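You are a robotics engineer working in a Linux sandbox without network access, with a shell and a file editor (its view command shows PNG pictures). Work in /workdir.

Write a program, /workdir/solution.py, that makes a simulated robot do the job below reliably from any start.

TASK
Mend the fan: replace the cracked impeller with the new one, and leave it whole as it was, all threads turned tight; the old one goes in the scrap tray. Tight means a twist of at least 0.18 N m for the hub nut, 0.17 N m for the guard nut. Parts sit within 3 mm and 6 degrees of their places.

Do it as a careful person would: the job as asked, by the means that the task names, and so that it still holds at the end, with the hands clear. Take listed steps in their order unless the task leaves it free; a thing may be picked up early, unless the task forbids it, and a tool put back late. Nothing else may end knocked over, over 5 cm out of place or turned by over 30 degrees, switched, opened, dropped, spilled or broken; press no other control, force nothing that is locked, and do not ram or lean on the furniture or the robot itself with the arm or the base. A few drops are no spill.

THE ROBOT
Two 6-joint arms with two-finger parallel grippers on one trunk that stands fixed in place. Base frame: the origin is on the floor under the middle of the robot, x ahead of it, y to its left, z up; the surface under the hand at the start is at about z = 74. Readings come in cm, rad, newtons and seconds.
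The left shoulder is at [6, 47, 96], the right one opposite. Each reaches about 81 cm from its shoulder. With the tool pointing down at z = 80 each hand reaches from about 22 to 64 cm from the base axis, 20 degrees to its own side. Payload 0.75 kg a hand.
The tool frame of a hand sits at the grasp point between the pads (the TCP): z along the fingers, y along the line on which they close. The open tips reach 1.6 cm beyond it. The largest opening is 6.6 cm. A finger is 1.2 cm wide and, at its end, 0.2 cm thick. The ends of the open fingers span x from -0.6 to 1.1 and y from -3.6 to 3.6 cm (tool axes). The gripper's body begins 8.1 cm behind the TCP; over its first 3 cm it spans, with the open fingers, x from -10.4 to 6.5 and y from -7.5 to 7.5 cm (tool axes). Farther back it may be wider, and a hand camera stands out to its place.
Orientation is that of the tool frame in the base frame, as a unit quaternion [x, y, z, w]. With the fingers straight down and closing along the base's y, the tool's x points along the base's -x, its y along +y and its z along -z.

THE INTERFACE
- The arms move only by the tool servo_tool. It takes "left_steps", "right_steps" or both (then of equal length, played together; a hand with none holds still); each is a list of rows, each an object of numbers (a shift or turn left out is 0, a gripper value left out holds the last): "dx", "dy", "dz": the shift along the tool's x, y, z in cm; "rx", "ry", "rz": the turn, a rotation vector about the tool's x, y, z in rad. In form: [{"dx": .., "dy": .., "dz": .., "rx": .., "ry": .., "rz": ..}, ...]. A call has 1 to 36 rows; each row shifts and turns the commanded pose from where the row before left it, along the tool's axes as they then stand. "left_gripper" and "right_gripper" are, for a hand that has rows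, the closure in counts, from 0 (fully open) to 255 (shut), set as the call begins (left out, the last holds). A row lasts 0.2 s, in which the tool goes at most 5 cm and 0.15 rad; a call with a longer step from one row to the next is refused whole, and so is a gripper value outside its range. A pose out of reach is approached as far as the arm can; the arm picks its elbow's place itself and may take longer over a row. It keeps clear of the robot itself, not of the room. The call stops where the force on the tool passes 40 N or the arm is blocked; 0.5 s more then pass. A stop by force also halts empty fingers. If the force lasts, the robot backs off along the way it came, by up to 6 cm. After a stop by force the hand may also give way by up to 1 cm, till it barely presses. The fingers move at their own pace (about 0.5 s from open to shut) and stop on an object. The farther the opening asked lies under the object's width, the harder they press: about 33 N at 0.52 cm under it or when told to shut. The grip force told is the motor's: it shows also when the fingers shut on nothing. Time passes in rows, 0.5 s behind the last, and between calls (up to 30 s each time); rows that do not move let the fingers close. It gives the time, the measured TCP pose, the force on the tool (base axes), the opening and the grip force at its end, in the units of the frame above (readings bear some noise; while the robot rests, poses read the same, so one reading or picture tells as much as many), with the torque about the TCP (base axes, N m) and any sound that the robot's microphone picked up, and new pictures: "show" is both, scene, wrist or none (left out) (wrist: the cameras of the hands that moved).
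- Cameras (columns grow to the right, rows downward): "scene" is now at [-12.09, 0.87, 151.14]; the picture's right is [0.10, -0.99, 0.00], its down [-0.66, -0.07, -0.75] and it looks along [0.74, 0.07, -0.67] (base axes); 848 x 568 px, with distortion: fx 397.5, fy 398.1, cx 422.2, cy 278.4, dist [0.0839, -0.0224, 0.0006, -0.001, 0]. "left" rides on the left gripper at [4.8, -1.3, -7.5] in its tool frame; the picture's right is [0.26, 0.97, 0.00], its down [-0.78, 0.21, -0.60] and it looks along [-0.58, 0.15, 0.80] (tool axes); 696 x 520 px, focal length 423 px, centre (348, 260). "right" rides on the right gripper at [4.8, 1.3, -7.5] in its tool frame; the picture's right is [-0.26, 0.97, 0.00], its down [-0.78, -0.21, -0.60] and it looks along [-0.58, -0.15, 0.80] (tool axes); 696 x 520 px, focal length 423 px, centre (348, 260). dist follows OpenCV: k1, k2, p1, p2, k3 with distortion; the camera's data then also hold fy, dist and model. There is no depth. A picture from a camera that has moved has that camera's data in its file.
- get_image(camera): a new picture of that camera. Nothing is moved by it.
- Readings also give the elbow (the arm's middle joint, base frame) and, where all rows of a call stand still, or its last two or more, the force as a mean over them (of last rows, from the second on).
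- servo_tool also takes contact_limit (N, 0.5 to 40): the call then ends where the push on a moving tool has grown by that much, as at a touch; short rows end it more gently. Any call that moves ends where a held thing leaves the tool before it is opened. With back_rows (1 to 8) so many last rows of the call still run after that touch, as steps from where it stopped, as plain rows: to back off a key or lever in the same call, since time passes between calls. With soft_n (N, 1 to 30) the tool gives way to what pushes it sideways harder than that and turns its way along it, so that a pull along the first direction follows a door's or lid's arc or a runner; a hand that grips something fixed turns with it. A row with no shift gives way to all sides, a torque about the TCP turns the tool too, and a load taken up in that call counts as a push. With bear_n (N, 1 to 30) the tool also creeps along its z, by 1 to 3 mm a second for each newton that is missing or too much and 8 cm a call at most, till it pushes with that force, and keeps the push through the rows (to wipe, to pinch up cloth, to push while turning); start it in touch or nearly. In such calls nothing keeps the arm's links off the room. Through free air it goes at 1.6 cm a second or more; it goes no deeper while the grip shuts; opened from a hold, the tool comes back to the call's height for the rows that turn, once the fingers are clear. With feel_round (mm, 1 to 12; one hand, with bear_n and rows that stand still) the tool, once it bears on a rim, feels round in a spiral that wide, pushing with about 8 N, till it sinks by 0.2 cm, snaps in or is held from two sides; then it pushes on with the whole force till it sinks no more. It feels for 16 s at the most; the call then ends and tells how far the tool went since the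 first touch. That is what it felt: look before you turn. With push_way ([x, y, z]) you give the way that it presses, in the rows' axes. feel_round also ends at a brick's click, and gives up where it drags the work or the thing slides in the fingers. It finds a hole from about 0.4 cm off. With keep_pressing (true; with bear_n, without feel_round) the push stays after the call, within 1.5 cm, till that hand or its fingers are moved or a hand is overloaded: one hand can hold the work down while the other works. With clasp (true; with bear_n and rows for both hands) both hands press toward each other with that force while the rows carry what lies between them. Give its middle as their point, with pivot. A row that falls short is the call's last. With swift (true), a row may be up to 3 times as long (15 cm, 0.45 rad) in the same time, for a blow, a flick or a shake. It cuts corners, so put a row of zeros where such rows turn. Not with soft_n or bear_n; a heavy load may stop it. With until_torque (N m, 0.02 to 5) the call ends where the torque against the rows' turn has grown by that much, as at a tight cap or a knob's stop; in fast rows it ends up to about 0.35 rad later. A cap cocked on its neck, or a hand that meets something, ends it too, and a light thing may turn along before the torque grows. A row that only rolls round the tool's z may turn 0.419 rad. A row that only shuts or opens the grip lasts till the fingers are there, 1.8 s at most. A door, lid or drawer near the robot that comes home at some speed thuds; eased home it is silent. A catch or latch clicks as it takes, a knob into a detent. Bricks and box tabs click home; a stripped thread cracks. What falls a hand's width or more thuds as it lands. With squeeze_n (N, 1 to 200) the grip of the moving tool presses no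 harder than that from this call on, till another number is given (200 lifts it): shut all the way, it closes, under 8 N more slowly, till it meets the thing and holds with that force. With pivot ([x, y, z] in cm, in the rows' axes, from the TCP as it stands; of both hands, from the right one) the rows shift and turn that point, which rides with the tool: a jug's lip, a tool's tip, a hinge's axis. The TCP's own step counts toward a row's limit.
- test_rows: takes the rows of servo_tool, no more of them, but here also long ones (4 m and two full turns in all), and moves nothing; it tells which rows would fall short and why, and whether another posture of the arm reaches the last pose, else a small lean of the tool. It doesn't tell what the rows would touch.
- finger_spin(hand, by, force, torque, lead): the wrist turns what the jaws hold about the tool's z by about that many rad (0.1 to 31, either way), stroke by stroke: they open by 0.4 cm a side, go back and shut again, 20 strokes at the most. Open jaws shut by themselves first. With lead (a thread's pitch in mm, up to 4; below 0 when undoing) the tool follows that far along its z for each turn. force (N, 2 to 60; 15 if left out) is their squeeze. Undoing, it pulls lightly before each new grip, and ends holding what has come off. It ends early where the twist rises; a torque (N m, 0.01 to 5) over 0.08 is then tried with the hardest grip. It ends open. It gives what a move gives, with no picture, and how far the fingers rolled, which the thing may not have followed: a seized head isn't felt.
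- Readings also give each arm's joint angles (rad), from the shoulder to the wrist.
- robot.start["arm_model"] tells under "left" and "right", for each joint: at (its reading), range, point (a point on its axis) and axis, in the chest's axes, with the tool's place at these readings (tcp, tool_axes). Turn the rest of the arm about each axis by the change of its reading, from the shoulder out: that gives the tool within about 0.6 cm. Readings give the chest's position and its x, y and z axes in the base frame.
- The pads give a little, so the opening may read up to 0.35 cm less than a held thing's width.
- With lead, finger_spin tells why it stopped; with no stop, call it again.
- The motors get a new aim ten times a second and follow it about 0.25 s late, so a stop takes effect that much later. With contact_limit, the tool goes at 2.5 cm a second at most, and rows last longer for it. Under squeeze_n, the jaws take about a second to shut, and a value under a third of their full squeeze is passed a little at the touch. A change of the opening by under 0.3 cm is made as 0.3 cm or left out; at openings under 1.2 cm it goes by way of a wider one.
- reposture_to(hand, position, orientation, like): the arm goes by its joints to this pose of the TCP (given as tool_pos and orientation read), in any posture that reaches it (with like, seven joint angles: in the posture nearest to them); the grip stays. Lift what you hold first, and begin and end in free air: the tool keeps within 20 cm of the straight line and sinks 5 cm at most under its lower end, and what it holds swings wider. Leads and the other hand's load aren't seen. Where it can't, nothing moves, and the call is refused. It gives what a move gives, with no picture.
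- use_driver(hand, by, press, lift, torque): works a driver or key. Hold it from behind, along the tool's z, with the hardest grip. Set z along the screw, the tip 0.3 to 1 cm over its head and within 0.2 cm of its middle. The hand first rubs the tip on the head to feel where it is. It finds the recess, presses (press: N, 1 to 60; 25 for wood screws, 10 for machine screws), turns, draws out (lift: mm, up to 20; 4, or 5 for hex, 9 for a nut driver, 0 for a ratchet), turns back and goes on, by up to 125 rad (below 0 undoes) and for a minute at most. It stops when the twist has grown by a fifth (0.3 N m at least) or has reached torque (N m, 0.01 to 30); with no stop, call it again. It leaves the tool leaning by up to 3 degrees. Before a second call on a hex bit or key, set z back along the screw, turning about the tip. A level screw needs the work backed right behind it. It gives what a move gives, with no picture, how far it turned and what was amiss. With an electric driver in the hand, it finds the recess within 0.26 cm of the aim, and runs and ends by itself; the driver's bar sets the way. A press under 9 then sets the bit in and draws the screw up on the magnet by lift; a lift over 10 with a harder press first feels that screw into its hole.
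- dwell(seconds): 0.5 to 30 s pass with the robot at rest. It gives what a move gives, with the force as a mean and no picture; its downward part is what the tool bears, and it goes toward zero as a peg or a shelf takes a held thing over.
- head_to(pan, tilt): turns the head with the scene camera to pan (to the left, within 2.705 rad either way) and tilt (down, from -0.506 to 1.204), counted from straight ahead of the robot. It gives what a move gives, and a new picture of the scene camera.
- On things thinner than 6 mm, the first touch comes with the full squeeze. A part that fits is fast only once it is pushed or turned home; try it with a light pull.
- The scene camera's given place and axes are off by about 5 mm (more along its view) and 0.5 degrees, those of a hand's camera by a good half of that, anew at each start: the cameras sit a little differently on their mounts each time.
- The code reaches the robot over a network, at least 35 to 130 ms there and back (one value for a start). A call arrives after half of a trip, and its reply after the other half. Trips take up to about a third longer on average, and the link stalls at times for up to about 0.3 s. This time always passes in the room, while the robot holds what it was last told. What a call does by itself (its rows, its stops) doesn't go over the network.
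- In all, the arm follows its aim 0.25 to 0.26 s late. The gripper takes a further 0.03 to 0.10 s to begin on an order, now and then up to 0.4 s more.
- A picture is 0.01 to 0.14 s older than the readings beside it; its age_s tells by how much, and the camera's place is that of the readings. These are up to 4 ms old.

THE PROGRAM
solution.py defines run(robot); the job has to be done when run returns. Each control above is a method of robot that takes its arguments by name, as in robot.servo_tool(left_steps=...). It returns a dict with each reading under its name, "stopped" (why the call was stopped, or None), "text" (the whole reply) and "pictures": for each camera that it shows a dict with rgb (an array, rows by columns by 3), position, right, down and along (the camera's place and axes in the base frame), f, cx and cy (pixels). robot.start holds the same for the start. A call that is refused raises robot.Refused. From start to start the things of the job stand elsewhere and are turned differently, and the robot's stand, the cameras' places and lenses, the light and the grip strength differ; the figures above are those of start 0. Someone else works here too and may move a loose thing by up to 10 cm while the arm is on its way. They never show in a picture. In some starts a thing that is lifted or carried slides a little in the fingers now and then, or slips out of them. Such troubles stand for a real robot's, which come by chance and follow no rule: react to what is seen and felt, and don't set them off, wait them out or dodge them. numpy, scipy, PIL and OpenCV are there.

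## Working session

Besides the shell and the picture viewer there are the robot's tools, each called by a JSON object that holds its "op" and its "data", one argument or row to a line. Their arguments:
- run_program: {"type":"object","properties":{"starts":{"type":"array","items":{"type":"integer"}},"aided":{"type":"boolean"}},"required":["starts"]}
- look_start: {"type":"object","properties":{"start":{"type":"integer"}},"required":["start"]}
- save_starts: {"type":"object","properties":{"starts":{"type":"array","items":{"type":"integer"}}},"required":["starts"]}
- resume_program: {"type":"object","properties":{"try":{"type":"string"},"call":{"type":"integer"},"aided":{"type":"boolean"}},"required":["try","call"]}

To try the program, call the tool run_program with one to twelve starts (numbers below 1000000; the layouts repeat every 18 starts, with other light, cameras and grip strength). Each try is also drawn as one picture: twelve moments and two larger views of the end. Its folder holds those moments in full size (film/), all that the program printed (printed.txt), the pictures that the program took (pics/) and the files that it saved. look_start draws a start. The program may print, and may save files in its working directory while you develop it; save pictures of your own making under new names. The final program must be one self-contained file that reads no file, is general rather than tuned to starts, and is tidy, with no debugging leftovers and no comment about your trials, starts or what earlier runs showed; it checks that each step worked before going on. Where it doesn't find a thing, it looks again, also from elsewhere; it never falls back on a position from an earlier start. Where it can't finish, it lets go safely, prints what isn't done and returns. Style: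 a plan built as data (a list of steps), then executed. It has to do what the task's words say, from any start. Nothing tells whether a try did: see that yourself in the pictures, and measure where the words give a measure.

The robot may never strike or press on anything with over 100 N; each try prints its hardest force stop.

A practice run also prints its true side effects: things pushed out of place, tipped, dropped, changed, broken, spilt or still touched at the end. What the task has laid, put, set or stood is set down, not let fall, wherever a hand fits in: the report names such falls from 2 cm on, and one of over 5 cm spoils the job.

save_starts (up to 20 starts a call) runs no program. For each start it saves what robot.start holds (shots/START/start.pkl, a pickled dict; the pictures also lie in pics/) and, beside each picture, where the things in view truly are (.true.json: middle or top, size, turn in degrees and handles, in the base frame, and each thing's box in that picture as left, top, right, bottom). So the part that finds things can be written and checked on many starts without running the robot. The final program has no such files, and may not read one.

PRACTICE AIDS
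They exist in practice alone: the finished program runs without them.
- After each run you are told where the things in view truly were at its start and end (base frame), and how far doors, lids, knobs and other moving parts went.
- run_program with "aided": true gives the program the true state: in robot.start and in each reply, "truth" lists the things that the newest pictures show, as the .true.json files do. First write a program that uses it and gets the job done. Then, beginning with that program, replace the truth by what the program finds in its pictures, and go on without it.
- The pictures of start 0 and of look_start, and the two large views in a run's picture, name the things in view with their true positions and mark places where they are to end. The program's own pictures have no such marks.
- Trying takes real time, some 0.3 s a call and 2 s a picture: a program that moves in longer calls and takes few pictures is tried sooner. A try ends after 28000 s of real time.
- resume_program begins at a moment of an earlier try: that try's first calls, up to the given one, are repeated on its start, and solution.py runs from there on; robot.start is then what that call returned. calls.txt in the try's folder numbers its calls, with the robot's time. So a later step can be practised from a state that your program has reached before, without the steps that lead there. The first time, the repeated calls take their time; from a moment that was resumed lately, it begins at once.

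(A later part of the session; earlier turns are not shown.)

View /workdir/v/sc1.png

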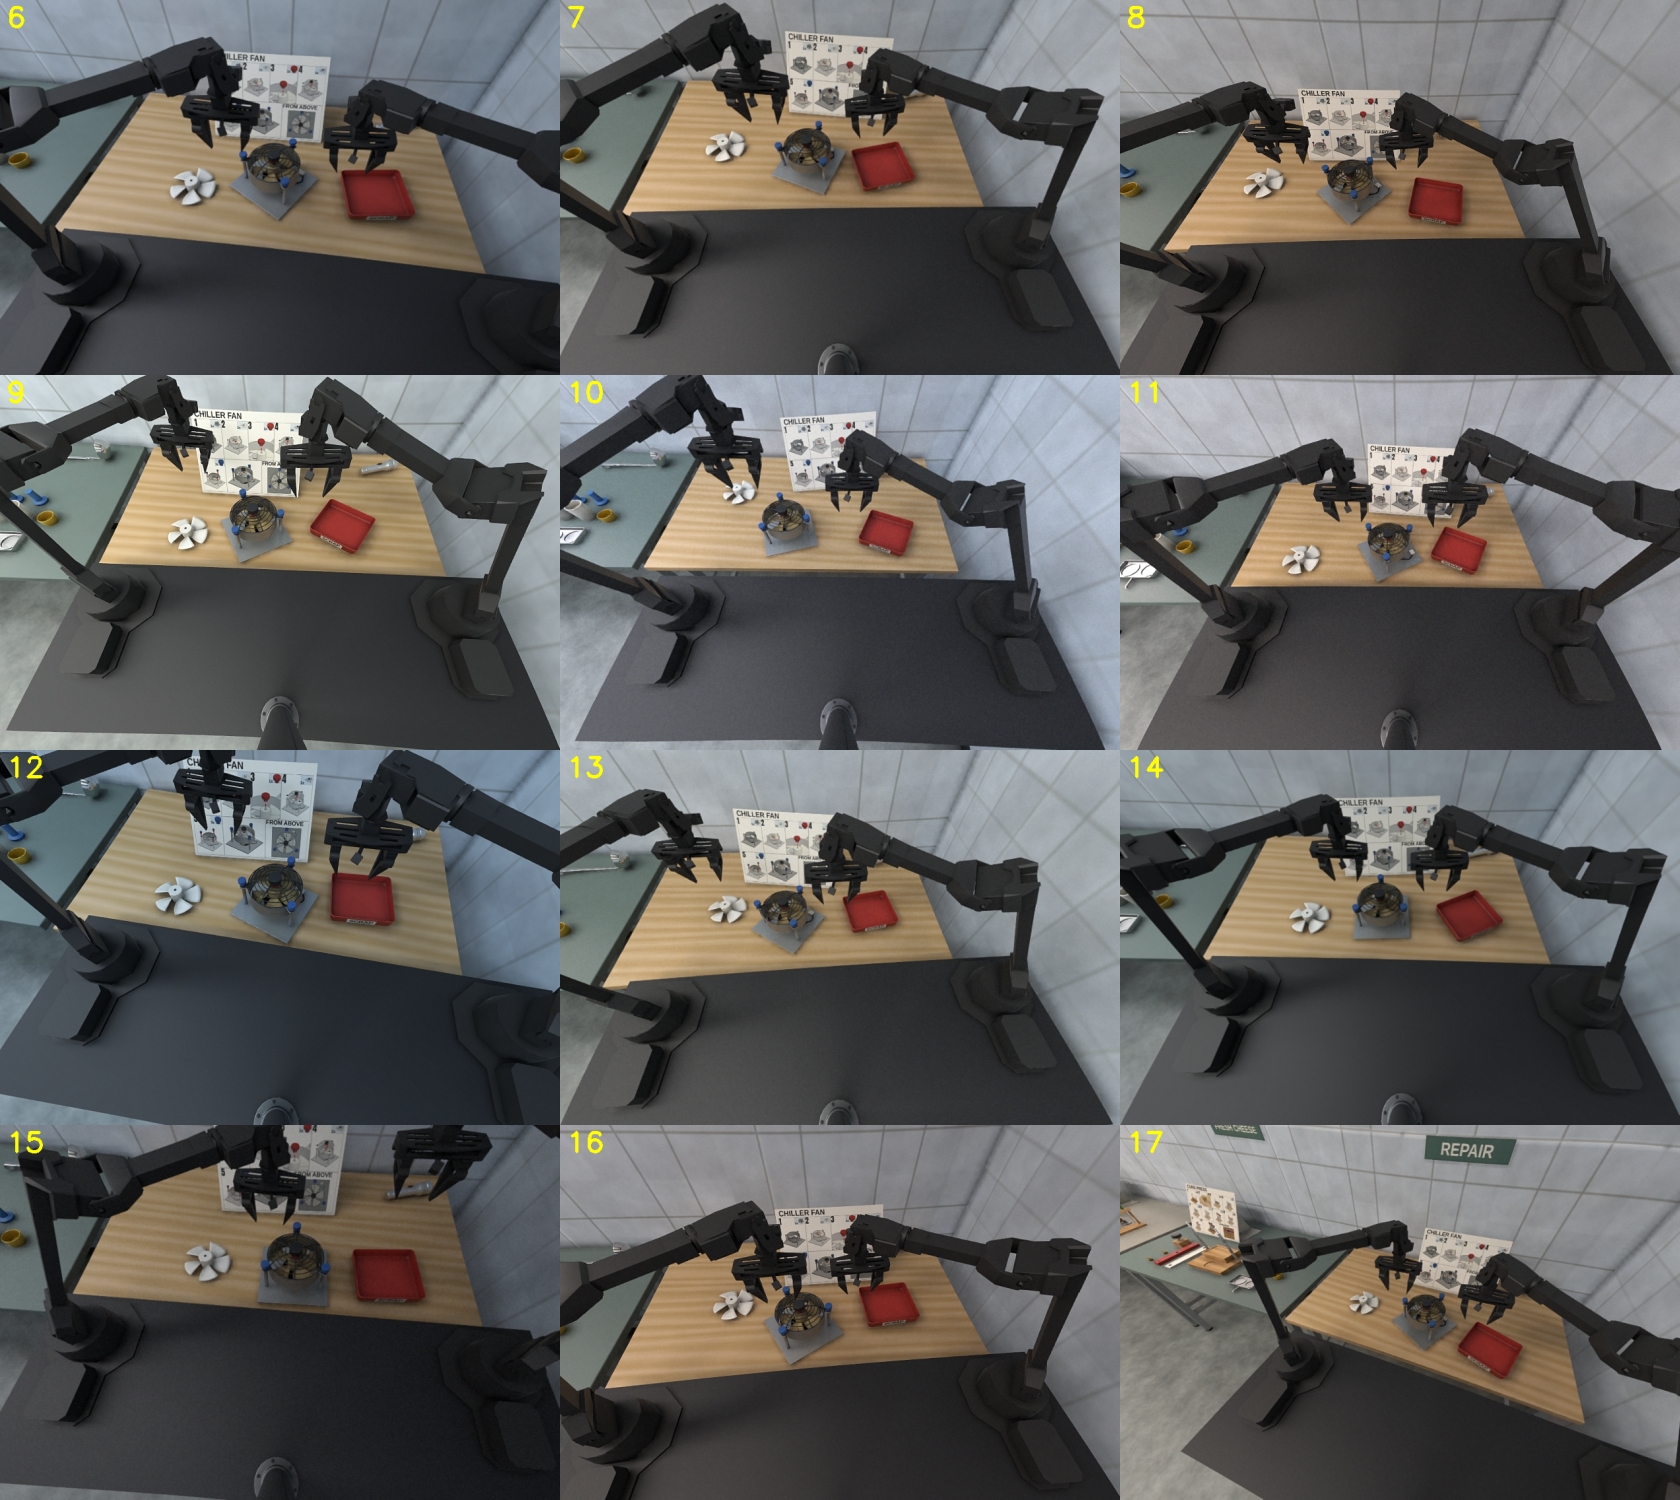

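View /workdir/v/l1.png

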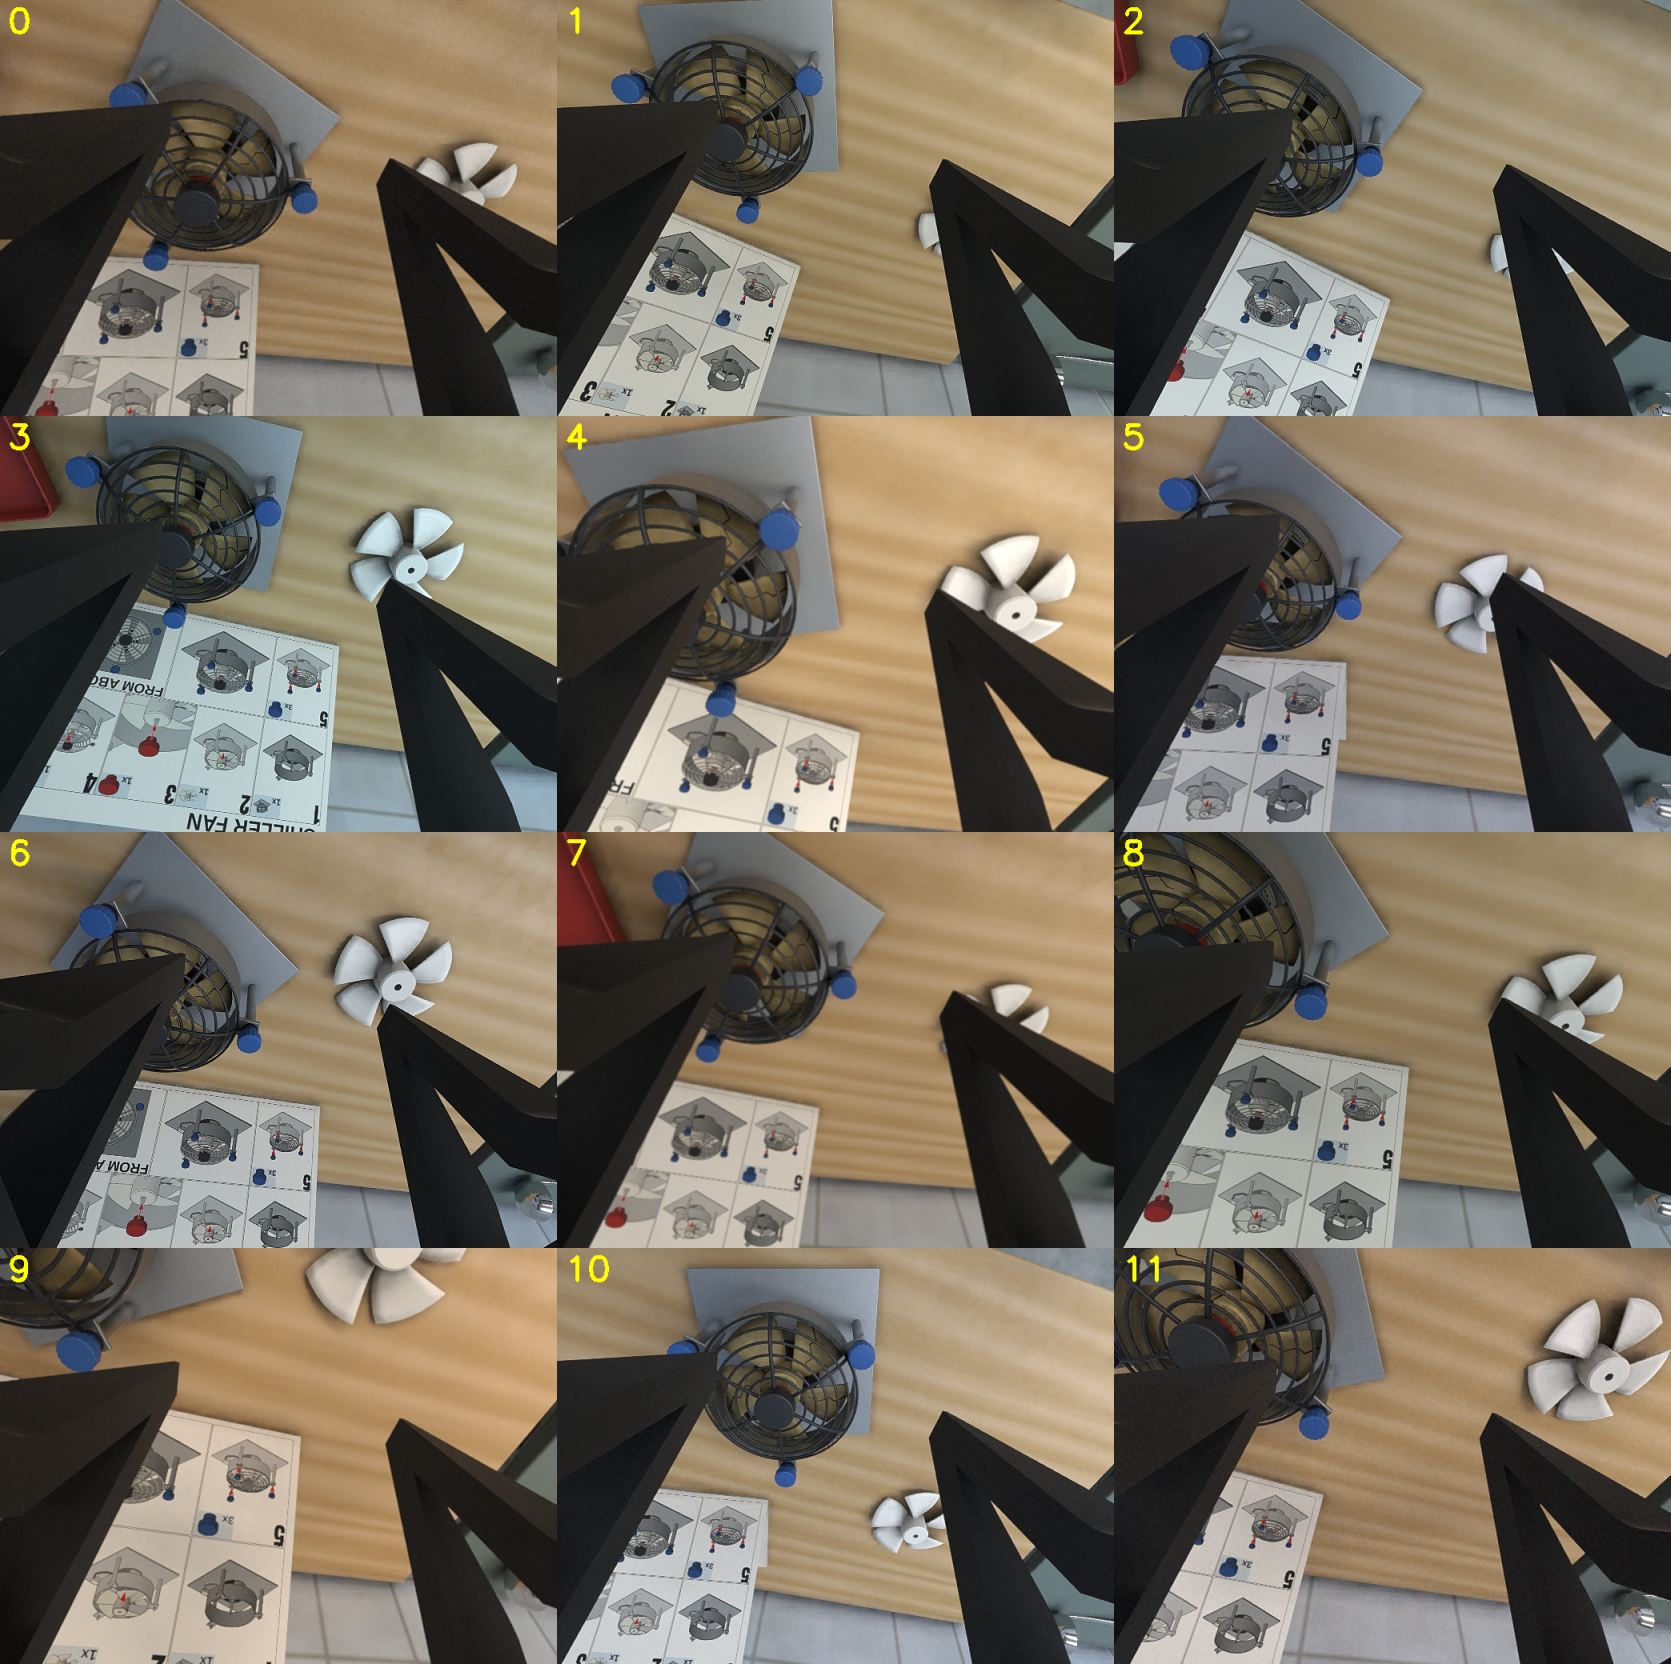

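```bash
cd /workdir; mkdir -p dev; cat > dev/lib0.py <<'EOF'
import numpy as np, pickle, cv2, json
from scipy.spatial.transform import Rotation as Rot
np.set_printoptions(precision=2, suppress=True, linewidth=200)

def down(yaw=0.0):
    return Rot.from_euler('z', yaw).as_matrix() @ np.diag([-1., 1., -1.])

class Arm:
    def __init__(self, robot, side):
        self.robot, self.side = robot, side
        self.take(robot.start)
        self.cp, self.cR = self.p.copy(), self.R.copy()
    def take(self, r):
        s = self.side
        self.r = r
        self.p = np.array(r[s+'_tool_pos'], float)
        self.R = Rot.from_quat(r[s+'_orientation']).as_matrix()
        return r
    def rows(self, p, R, step=3.0, turn=0.12):
        rv = Rot.from_matrix(self.cR.T @ R).as_rotvec()
        n = int(max(1, np.ceil(np.linalg.norm(p-self.cp)/step), np.ceil(np.linalg.norm(rv)/turn)))
        out = []; Rc = self.cR.copy(); d = (p-self.cp)/n
        for i in range(n):
            t = Rc.T @ d
            out.append(dict(zip(('dx','dy','dz','rx','ry','rz'), map(float, [*t, *(rv/n)]))))
            Rc = Rc @ Rot.from_rotvec(rv/n).as_matrix()
        return out
    def go(self, p, R=None, grip=None, step=3.0, hold=0, **kw):
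        p = np.array(p, float); R = self.cR if R is None else R
        rows = self.rows(p, R, step) + [{'dx':0.0}]*hold
        while rows:
            a = {self.side+'_steps': rows[:36]}; rows = rows[36:]
            if grip is not None: a[self.side+'_gripper'] = grip
            r = self.take(self.robot.servo_tool(**a, **kw))
        self.cp, self.cR = p, R
        self.show('go')
        return r
    def show(self, tag):
        r, s = self.r, self.side
        print(tag, s, 't', r['time_s'], 'cmd', self.cp, 'err', self.p-self.cp, 'rot', np.degrees(Rot.from_matrix(self.R @ self.cR.T).as_rotvec()),
              'F', r[s+'_wrist_force'], 'T', r[s+'_torque'], 'open', r[s+'_opening'], r[s+'_grip_force'], r['stopped'], flush=True)
LOG = []
def snap(robot, cam, tag):
    r = robot.get_image(camera=cam)
    LOG.append((tag, cam, r))
    pickle.dump(LOG, open('log.pkl', 'wb'))
    return r
def things(r, name):
    return [t for t in r['truth'] if t['name'] == name]
EOF
cat > dev/e1.py <<'EOF'
def run(robot):
    print(type(robot.start['truth']), str(robot.start['truth'])[:300])
    L, Rr = Arm(robot,'left'), Arm(robot,'right')
    S = robot.start
    fan = np.array(things(S,'fan frame')[0]['centre']); imp = np.array(things(S,'new impeller')[0]['centre'])
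    r = Rr.go([30,-35,105], down(0))
    print(r['text']); print(r.keys())
    for i in range(3): L.go(L.cp)
    # leaflet
    tilt = Rot.from_euler('y', -0.45).as_matrix()
    L.go([50,20,102], tilt@down(0)); r = snap(robot,'left','leaf'); print(r['text'], r.keys())
    L.go([52,10,102], tilt@down(0)); snap(robot,'left','leaf')
    L.go([fan[0]-4,fan[1],100], down(0)); snap(robot,'left','fan')
    L.go([fan[0]-2,fan[1],93], down(0)); snap(robot,'left','fan')
    L.go([fan[0],fan[1],93], down(-0.8)); snap(robot,'left','fan')
    for n in things(S,'guard nut'):
        c = n['centre']
        L.go([c[0],c[1],93], down(-0.8)); 
        L.go([c[0],c[1],90], down(-0.8)); snap(robot,'left','nut')
        L.go([c[0],c[1],93], down(-0.8)); 
    L.go([imp[0],imp[1],93], down(0)); snap(robot,'left','imp')
    L.go([imp[0],imp[1],82], down(0)); snap(robot,'left','imp')
    L.go([imp[0],imp[1],95], down(0), grip=255); snap(robot,'left','shut')
    L.go([imp[0],imp[1],95], down(0), grip=128, hold=3); snap(robot,'left','half')
    r = robot.head_to(pan=0.1, tilt=0.7); print(r['text'])
    snap(robot,'scene','scene')
EOF
cat dev/lib0.py dev/e1.py > solution.py
```

```text
(no output)
```

{"op": "run_program", "data": {
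  "starts": [3],
  "aided": true
}}

```text
start 3: the program ran to its end; ended at 34 s after 36 calls; force stops 0; side effects: none; picture: runs/002_start3/film.png
truly, at the start (base frame, cm): fan frame middle [40.3, 10.6, 79.7], turned -91.0 degrees; new impeller middle [42.1, 39.6, 76.0], turned -129.0 degrees; fan guard middle [41.4, 10.6, 86.3], turned -91.0 degrees; hub nut middle [40.3, 10.6, 85.0], turned -91.0 degrees; guard nut middle [50.2, 10.5, 85.7], turned -91.0 degrees; guard nut middle [35.5, 19.3, 85.7], turned -91.0 degrees; guard nut middle [35.2, 2.1, 85.7], turned -91.0 degrees; cracked impeller middle [40.3, 10.6, 81.8], turned -91.0 degrees; fan scrap top [38.5, -18.6, 74.4], turned -73.0 degrees; scrap tray middle [38.5, -18.6, 75.7], turned -73.0 degrees; leaflet middle [68.0, 14.0, 87.3], turned -94.0 degrees
truly, at the end (base frame, cm): fan frame middle [40.3, 10.6, 79.7], turned -91.0 degrees; new impeller middle [42.1, 39.6, 76.0], turned -129.0 degrees; fan guard middle [41.4, 10.6, 86.3], turned -91.0 degrees; hub nut middle [40.3, 10.6, 85.0], turned -91.0 degrees; guard nut middle [50.2, 10.5, 85.7], turned -91.0 degrees; guard nut middle [35.5, 19.3, 85.7], turned -91.0 degrees; guard nut middle [35.2, 2.1, 85.7], turned -91.0 degrees; cracked impeller middle [40.3, 10.6, 81.8], turned -91.0 degrees; fan scrap top [38.5, -18.6, 74.4], turned -73.0 degrees; scrap tray middle [38.5, -18.6, 75.7], turned -73.0 degrees; leaflet middle [68.0, 14.0, 87.3], turned -94.0 degrees
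2, -0.02, 0.02] open 6.59 0.0 None
go left t 16.7 cmd [50.2 10.5 90. ] err [ 0.33 -0.19  0.36] rot [-0.19 -0.17  0.19] F [1.5, -1.1, 1.0] T [0.0, -0.02, 0.05] open 6.59 0.0 None
go left t 17.6 cmd [50.2 10.5 93. ] err [ 0.16 -0.06 -0.02] rot [0.19 0.17 0.19] F [-5.2, 3.9, -0.4] T [0.03, 0.0, 0.02] open 6.59 0.0 None
go left t 19.4 cmd [35.5 19.3 93. ] err [ 0.25 -0.11 -0.48] rot [ 0.33  0.48 -0.21] F [2.0, -2.7, -0.5] T [0.0, 0.02, -0.06] open 6.59 0.0 None
go left t 20.2 cmd [35.5 19.3 90. ] err [0.07 0.05 0.49] rot [-0.43 -0.44 -0.21] F [-0.1, -0.3, 0.5] T [0.06, -0.01, -0.01] open 6.59 0.0 None
go left t 21.1 cmd [35.5 19.3 93. ] err [-0.19  0.3  -0.85] rot [ 0.91  0.98 -0.21] F [0.0, 1.2, -1.0] T [0.01, 0.0, -0.02] open 6.59 0.1 None
go left t 23.0 cmd [35.2  2.1 93. ] err [-0.24  0.49 -0.23] rot [ 0.41  0.08 -0.21] F [-2.1, 3.6, -0.8] T [0.01, 0.01, -0.03] open 6.59 0.0 None
go left t 23.8 cmd [35.2  2.1 90. ] err [0.03 0.07 0.44] rot [-0.34 -0.23 -0.32] F [0.1, -1.0, 0.7] T [0.0, 0.03, -0.01] open 6.59 0.1 None
go left t 24.7 cmd [35.2  2.1 93. ] err [-0.07  0.23 -0.75] rot [ 0.8   0.41 -0.32] F [-1.8, 1.3, -0.9] T [-0.06, 0.01, -0.01] open 6.59 0.1 None
go left t 27.9 cmd [42.1 39.6 93. ] err [-0.07 -0.4  -0.37] rot [-0.34  0.69  0.  ] F [2.6, 0.2, 0.1] T [-0.04, 0.02, 0.04] open 6.59 0.0 None
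go left t 29.4 cmd [42.1 39.6 82. ] err [ 0.1  -0.44  0.25] rot [-0.57 -0.34  0.  ] F [0.6, -0.5, 0.4] T [-0.02, 0.03, -0.01] open 6.59 0.0 None
go left t 31.2 cmd [42.1 39.6 95. ] err [-0.57 -0.29 -1.03] rot [-0.46  1.38 -0.23] F [-0.8, -0.1, -1.8] T [-0.01, -0.02, -0.01] open 0.0 24.7 None
go left t 32.9 cmd [42.1 39.6 95. ] err [-0.49 -0.22 -0.79] rot [-0.46  1.49 -0.11] F [-0.5, 0.3, -1.5] T [0.01, -0.03, 0.01] open 3.29 0.0 None
time_s: 34.3
left_tool_pos: [41.64, 39.38, 94.24]
left_orientation: [0.001, 1.0, -0.004, -0.013]
left_wrist_force: [-0.6, -0.2, -1.6]
left_torque: [0.01, -0.03, -0.03]
left_opening: 3.29
left_grip_force: 0.0
left_joint angles: [0.202, 0.103, 0.0, 1.845, 0.016, 1.218, 0.195]
left_elbow: [14.81, 45.2, 125.2]
right_tool_pos: [30.12, -34.92, 104.87]
right_orientation: [-0.002, 1.0, 0.005, 0.0]
right_wrist_force: [-0.2, 0.6, 0.3]
right_torque: [0.03, 0.01, -0.02]
right_opening: 6.59
right_grip_force: 0.0
right_joint angles: [0.457, -0.297, 0.0, 1.92, 0.01, 1.513, 0.454]
right_elbow: [3.18, -48.4, 126.41]
chest position: [-0.02, -0.01, 95.99]
chest axes: [[1.0, 0.0, 0.0], [0.0, 1.0, 0.0], [0.0, 0.0, 1.0]]
head pan, tilt: [0.099, 0.702]
```

```bash
cd /workdir; ls runs/002_start3 runs/002_start3/pics; head -c 5000 runs/002_start3/printed.txt; head -5 runs/002_start3/calls.txt | cut -c1-300
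cat > dev/mont.py <<'EOF'
import cv2, numpy as np, sys
def mont(ims, out, cols=2, scale=1.0, labels=None):
    o=[]
    for i,im in enumerate(ims):
        im=np.ascontiguousarray(im)
        if scale!=1: im=cv2.resize(im,None,fx=scale,fy=scale,interpolation=cv2.INTER_AREA if scale<1 else cv2.INTER_CUBIC)
        else: im=im.copy()
        if labels: cv2.putText(im,str(labels[i]),(4,16),0,.5,(0,255,255),1,cv2.LINE_AA)
        o.append(im)
    h=max(i.shape[0] for i in o); w=max(i.shape[1] for i in o)
    rows=(len(o)+cols-1)//cols
    M=np.zeros((rows*h,cols*w,3),np.uint8)
    for i,im in enumerate(o): M[i//cols*h:i//cols*h+im.shape[0], i%cols*w:i%cols*w+im.shape[1]]=im
    cv2.imwrite(out,M)
EOF
python3 -c "
import sys; sys.path.insert(0,'dev')
from mont import *
import pickle
L=pickle.load(open('runs/002_start3/log.pkl','rb'))
ims=[r['pictures'][c]['rgb'][::-1,::-1,::-1] for t,c,r in L]
mont(ims[:4],'v/a.png',2,1.2)
mont([i[::-1,::-1] for i in ims[4:12]],'v/b.png',3,0.9)
"
```

```text
runs/002_start3:
calls.txt
film
film.png
log.pkl
pics
printed.txt
solution.py

runs/002_start3/pics:
000_left.json
000_left.png
000_right.json
000_right.png
000_scene.json
000_scene.png
007_left.json
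007_left.png
009_left.json
009_left.png
012_left.json
012_left.png
014_left.json
014_left.png
016_left.json
016_left.png
020_left.json
020_left.png
024_left.json
024_left.png
029_left.json
029_left.png
033_left.json
033_left.png
035_left.json
035_left.png
037_left.json
037_left.png
039_left.json
039_left.png
041_scene.json
041_scene.png
042_scene.json
042_scene.png
<class 'list'> [{'name': 'fan frame', 'centre': [40.3, 10.6, 79.7], 'size': [22.0, 22.0, 11.4], 'yaw': -91.0, 'tilt': 0, 'foot_top_z': [74.0, 85.4]}, {'name': 'new impeller', 'centre': [42.1, 39.6, 76.0], 'size': [15.0, 15.0, 4.1], 'yaw': -129.0, 'tilt': 0, 'foot_top_z': [74.0, 78.1], 'handles': [[42.1, 39.6, 77.3
go right t 2.6 cmd [ 30. -35. 105.] err [ 0.34  0.26 -0.04] rot [ 0.57 -0.34  0.11] F [1.9, 0.9, 1.2] T [0.0, -0.04, -0.06] open 6.59 0.0 None
time_s: 2.6
left_tool_pos: [29.32, 19.82, 111.64]
left_orientation: [0.002, 1.0, 0.008, -0.008]
left_wrist_force: [-1.0, 0.2, -0.5]
left_torque: [0.0, -0.01, -0.03]
left_opening: 6.59
left_grip_force: 0.1
left_joint angles: [0.86, 0.03, 0.0, 1.347, 0.002, 1.787, 0.857]
left_elbow: [10.49, 41.8, 125.79]
right_tool_pos: [30.34, -34.74, 104.96]
right_orientation: [-0.001, 1.0, 0.005, 0.003]
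right_wrist_force: [1.9, 0.9, 1.2]
right_torque: [0.0, -0.04, -0.06]
right_opening: 6.59
right_grip_force: 0.0
right_joint angles: [0.461, -0.29, 0.0, 1.913, 0.009, 1.511, 0.457]
right_elbow: [3.38, -48.31, 126.4]
right joints allow a turn about the tool's z of: [2.618, -3.491]
chest position: [-0.02, -0.01, 95.99]
chest axes: [[1.0, 0.0, 0.0], [0.0, 1.0, 0.0], [0.0, 0.0, 1.0]]
head pan, tilt: [0.005, 0.984]
dict_keys(['stopped', 'text', 'time_s', 'left_tool_pos', 'left_orientation', 'left_wrist_force', 'left_torque', 'left_opening', 'left_grip_force', 'left_joint angles', 'left_elbow', 'right_tool_pos', 'right_orientation', 'right_wrist_force', 'right_torque', 'right_opening', 'right_grip_force', 'right_joint angles', 'right_elbow', "right joints allow a turn about the tool's z of", 'chest position', 'chest axes', 'head pan, tilt', 'truth', 'pictures'])
go left t 3.4 cmd [ 29.36  19.82 111.62] err [-0.03  0.    0.02] rot [0.   0.23 0.  ] F [-0.5, 0.6, -0.3] T [0.01, -0.06, 0.0] open 6.59 0.1 None
go left t 4.2 cmd [ 29.36  19.82 111.62] err [-0.03  0.    0.02] rot [0.   0.23 0.  ] F [-0.8, 0.5, -0.4] T [-0.03, -0.03, 0.0] open 6.59 0.0 None
go left t 5.0 cmd [ 29.36  19.82 111.62] err [-0.03  0.    0.03] rot [0.   0.23 0.  ] F [-0.5, 0.7, -0.5] T [-0.01, -0.02, -0.01] open 6.59 0.1 None
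go left t 7.2 cmd [ 50.  20. 102.] err [-0.4  -0.12  0.1 ] rot [-0.58  0.6  -0.02] F [-1.1, -0.3, 0.5] T [0.01, -0.01, 0.05] open 6.59 0.1 None
taken dict_keys(['stopped', 'text', 'taken', 'truth', 'pictures'])
go left t 8.9 cmd [ 52.  10. 102.] err [-0.36  0.1  -0.3 ] rot [ 0.08  0.6  -0.34] F [-3.3, 2.0, -2.1] T [0.05, -0.02, -0.04] open 6.59 0.1 None
go left t 10.9 cmd [ 36.3  10.6 100. ] err [ 0.47 -0.2  -0.49] rot [0.69 0.34 0.11] F [2.7, -3.2, 1.1] T [0.01, -0.03, -0.04] open 6.59 0.1 None
go left t 12.2 cmd [38.3 10.6 93. ] err [ 0.1  -0.48  0.67] rot [-0.46 -0.34  0.11] F [0.2, -0.7, 1.4] T [0.01, 0.02, 0.02] open 6.59 0.1 None
go left t 14.3 cmd [40.3 10.6 93. ] err [-0.34 -0.12  0.07] rot [0.39 0.33 0.04] F [-2.5, 2.7, -0.4] T [0.01, -0.05, 0.03] open 6.59 0.0 None
go left t 15.9 cmd [50.2 10.5 93. ] err [0.08 0.02 0.1 ] rot [0.19 0.17 0.19] F [-4.6, 4.2, -0.8] T [-0.02, -0.02, 0.02] open 6.59 0.0 None
go left t 16.7 cmd [50.2 10.5 90. ] err [ 0.33 -0.19  0.36] rot [-0.19 -0.17  0.19] F [1.5, -1.1, 1.0] T [0.0, -0.02, 0.05] open 6.59 0.0 None
go left t 17.6 cmd [50.2 10.5 93. ] err [ 0.16 -0.06 -0.02] rot [0.19 0.17 0.19] F [-5.2, 3.9, -0.4] T [0.03, 0.0, 0.02] open 6.59 0.0 None
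go left t 19.4 cmd [35.5 19.3 93. ] err [ 0.25 -0.11 -0.48] rot [ 0.33  0.48 -0.21] F [2.0, -2.7, -0.5] T [0.0, 0.02, -0.06] open 6.59 0.0 None
go left t 20.2 cmd [35.5 19.3 90. ] err [0.07 0.05 0.49] rot [-0.43 -0.44 -0.21] F [-0.1, -0.3, 0.5] T [0.06, -0.01, -0.01] open 6.59 0.0 None
go left t 21.1 cmd [35.5 19.3 93. ] err [-0.19  0.3  -0.85] rot [ 0.91  0.98 -0.21] F [0.0, 1.2, -1.0] T [0.01, 0.0, -0.02] open 6.59 0.1 None
go left t 23.0 cmd [35.2  2.1 93. ] err [-0.24  0.49 -0.23] rot [ 0.41  0.08 -0.21] F [-2.1, 3.6, -0.8] T [0.01, 0.01, -0.03] open 6.59 0.0 None
go left t 23.8 cmd [35.2  2.1 90. ] err [0.03 0.07 0.44] rot [-0.34 -0.23 -0.32] F [0.1, -1.0, 0.7] T [0.0, 0.03, -0.01] open 6.59 0.1 None
go left t 24.7 cmd [35.2  2.1 93. ] err [-0.07  0.23 -0.75] rot [ 0.8   0.41 -0.32] F [-1.8, 1.3, -0.9] T [-0.06, 0.01, -0.01] open 6.59 0.1 None
go left t 27.9 cmd [42.1 39.6 93. ] err [-0.07 -0.4  -0.37] rot [-0.34  0.69  0.  ] F [2.6, 0.2, 0.1] T [-0.04, 0.02, 0.04] open 6.59 0.0 None
go left t 29.4 cmd [42.1 39.6 82. ] err [ 0.1  -0.44  0.25] rot [-0.57 -0.34  0.  ] F [0.6, -0.5, 0.4] T [-0.02, 0.03, -0.01] open 6.59 0.0 None
go left t 31.2 cmd [42.1 39.6 95. ] err [-0.57 -0.29 -1.03] rot [-0.46  1.38 -0.23] F [-0.8, -0.1, -1.8] T [-0.01, -0.02, -0.01] open 0.0 24.7 None
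go left t 32.9 cmd [42.1 39.6 95. ] err [-0.49 -0.22 -0.79] rot [-0.46  1.49 -0.11] F [-0.5, 0.3, -1.5] T [0.01, -0.03, 0.01] open 3.29 0.0 None
time_s: 34.3
left_tool_pos: [41.64, 39.38, 94.24]
left_orientation: [0.001, 1.0, -0.004, -0.013]
left_wrist_force: [-0.6, -0.2, -1.6]
left_torque: [0.01, -0.03, -0.03]
left_opening: 3.29
lef1 2.6 s servo_tool
2 3.4 s servo_tool
3 4.2 s servo_tool
4 5.0 s servo_tool
5 7.2 s servo_tool
```

View /workdir/v/a.png

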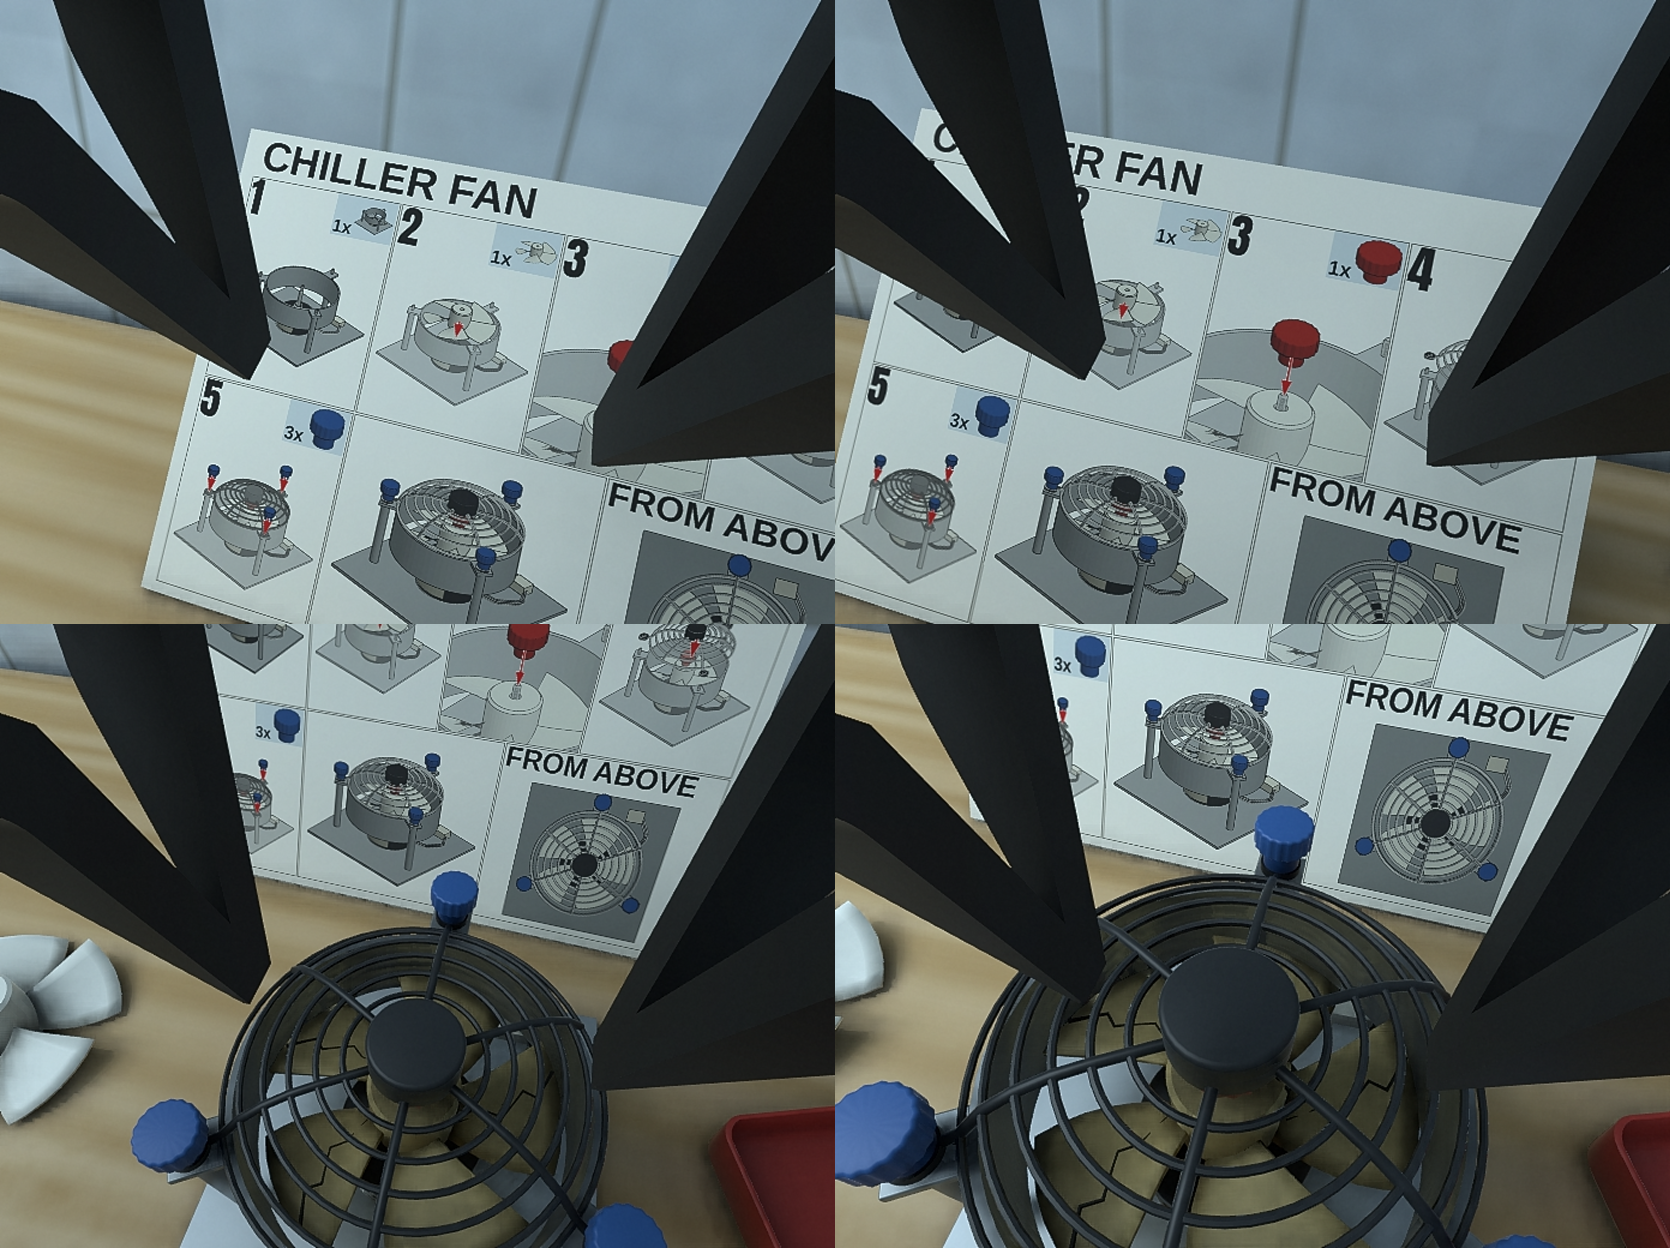

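View /workdir/v/b.png

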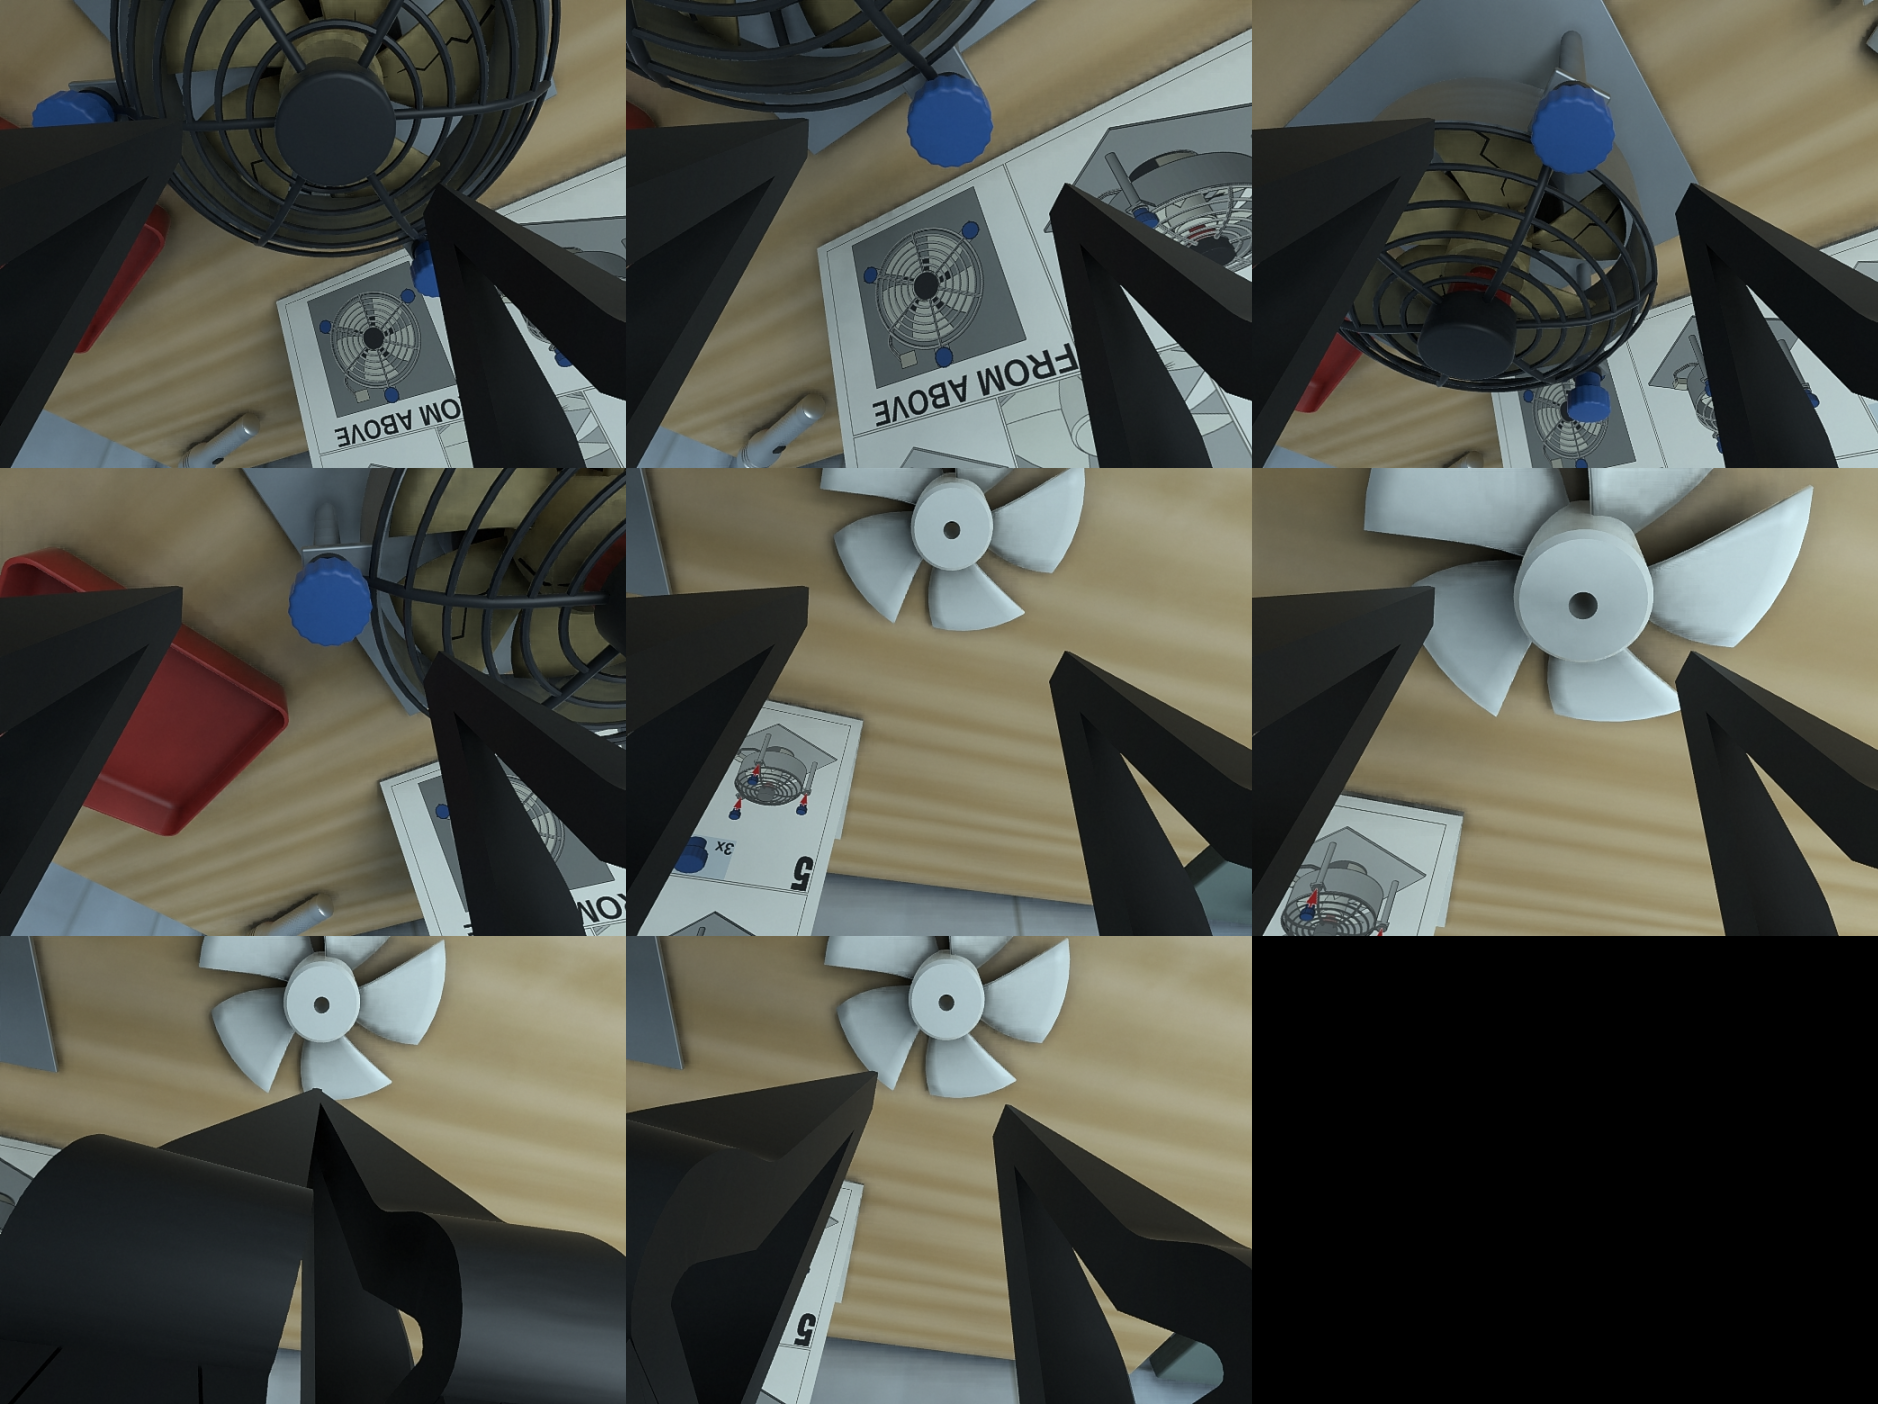

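```bash
cd /workdir; cat > dev/top.py <<'EOF'
import json,pickle,numpy as np,cv2,sys
sys.path.insert(0,'dev')
from mont import *
def proj(c,P):
    d=np.asarray(P,float)-c['position']
    x=d@c['right'];y=d@c['down'];z=d@c['along']
    x=x/z;y=y/z
    if 'dist' in c:
        k1,k2,p1,p2,k3=c['dist'];r2=x*x+y*y;g=1+k1*r2+k2*r2*r2+k3*r2**3
        x,y=x*g+2*p1*x*y+p2*(r2+2*x*x),y*g+p1*(r2+2*y*y)+2*p2*x*y
    return np.stack([c['cx']+c['f']*x,c['cy']+c.get('fy',c['f'])*y],-1)
ims=[]
for s in range(18):
    t=json.load(open(f'shots/{s}/pics/000_scene.true.json'))['things']
    d=pickle.load(open(f'shots/{s}/start.pkl','rb'))
    D=lambda x,sg=1:round(float(np.hypot(x['centre'][0]-6,x['centre'][1]-47*sg)),1)
    g=lambda n:[x for x in t if x['name']==n]
    print(s,'fan',D(g('fan frame')[0]),D(g('fan frame')[0],-1),'nuts',[(D(x),D(x,-1)) for x in g('guard nut')],'imp',D(g('new impeller')[0]),'tray',D(g('scrap tray')[0]),D(g('scrap tray')[0],-1))
    c=d['pictures']['scene'];k=3.5
    X,Y=np.meshgrid(95-np.arange(int(80*k))/k,90-np.arange(int(150*k))/k,indexing='ij')
    uv=proj(c,np.stack([X,Y,X*0+74],-1)).astype(np.float32)
    im=cv2.remap(c['rgb'][:,:,::-1].copy(),uv[...,0],uv[...,1],cv2.INTER_LINEAR)
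    P=lambda x,y:(int((90-y)*k),int((95-x)*k))
    for sg in(1,-1): cv2.circle(im,P(6,47*sg),int(58*k),(0,255,0),1)
    for x in range(20,95,10): cv2.putText(im,str(x),P(x,90),0,.35,(0,255,255),1); cv2.line(im,P(x,90),P(x,87),(0,255,255))
    for y in range(-50,90,10): cv2.putText(im,str(y),P(16,y),0,.35,(0,255,255),1); cv2.line(im,P(15,y),P(18,y),(0,255,255))
    ims.append(im)
mont(ims,'v/a.png',3,1,list(range(18)))
EOF
python3 dev/top.py
```

```text
0 fan 53.1 71.6 nuts [(62.6, 74.2), (46.1, 79.2), (52.1, 62.3)] imp 40.9 tray 78.9 44.6
1 fan 43.6 77.7 nuts [(50.1, 85.0), (33.8, 80.6), (48.4, 68.2)] imp 47.8 tray 69.9 44.1
2 fan 54.9 65.2 nuts [(63.7, 68.9), (46.6, 72.3), (55.8, 55.7)] imp 47.1 tray 75.5 39.3
3 fan 50.0 67.0 nuts [(57.3, 72.5), (40.5, 72.6), (53.6, 57.1)] imp 36.9 tray 73.2 43.2
4 fan 54.7 63.9 nuts [(59.3, 72.0), (44.9, 65.9), (61.2, 54.9)] imp 37.1 tray 77.6 38.7
5 fan 50.3 74.9 nuts [(60.0, 76.6), (44.4, 83.2), (48.0, 66.0)] imp 41.8 tray 68.2 48.7
6 fan 55.7 69.2 nuts [(65.5, 70.4), (49.9, 77.7), (53.1, 60.6)] imp 36.9 tray 81.2 44.5
7 fan 51.3 67.6 nuts [(60.7, 69.8), (44.0, 75.6), (50.9, 58.5)] imp 44.2 tray 72.5 44.2
8 fan 47.9 74.0 nuts [(57.8, 72.0), (45.0, 83.6), (42.8, 67.4)] imp 42.8 tray 70.8 43.7
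9 fan 48.2 67.8 nuts [(51.7, 76.4), (38.7, 68.9), (55.6, 59.2)] imp 31.7 tray 78.0 43.9
10 fan 45.3 80.3 nuts [(52.5, 87.6), (35.7, 83.5), (49.2, 70.8)] imp 61.7 tray 76.5 46.3
11 fan 53.2 61.6 nuts [(63.1, 57.3), (50.7, 71.4), (47.6, 57.1)] imp 29.0 tray 80.1 39.8
12 fan 47.7 65.8 nuts [(56.6, 67.8), (39.6, 73.9), (48.4, 56.8)] imp 28.5 tray 74.3 48.0
13 fan 48.4 73.7 nuts [(58.3, 73.3), (43.8, 82.7), (44.8, 65.8)] imp 46.5 tray 76.6 49.7
14 fan 51.8 66.7 nuts [(58.7, 73.0), (42.1, 71.4), (55.9, 56.9)] imp 34.6 tray 80.6 41.9
15 fan 55.9 55.1 nuts [(61.6, 61.1), (46.0, 60.0), (61.4, 45.2)] imp 36.8 tray 83.0 35.3
16 fan 51.2 63.3 nuts [(53.9, 72.1), (42.0, 64.2), (59.1, 54.9)] imp 47.1 tray 83.2 44.7
17 fan 53.1 72.8 nuts [(62.8, 74.2), (47.4, 81.2), (50.5, 64.0)] imp 42.2 tray 72.7 47.7
```

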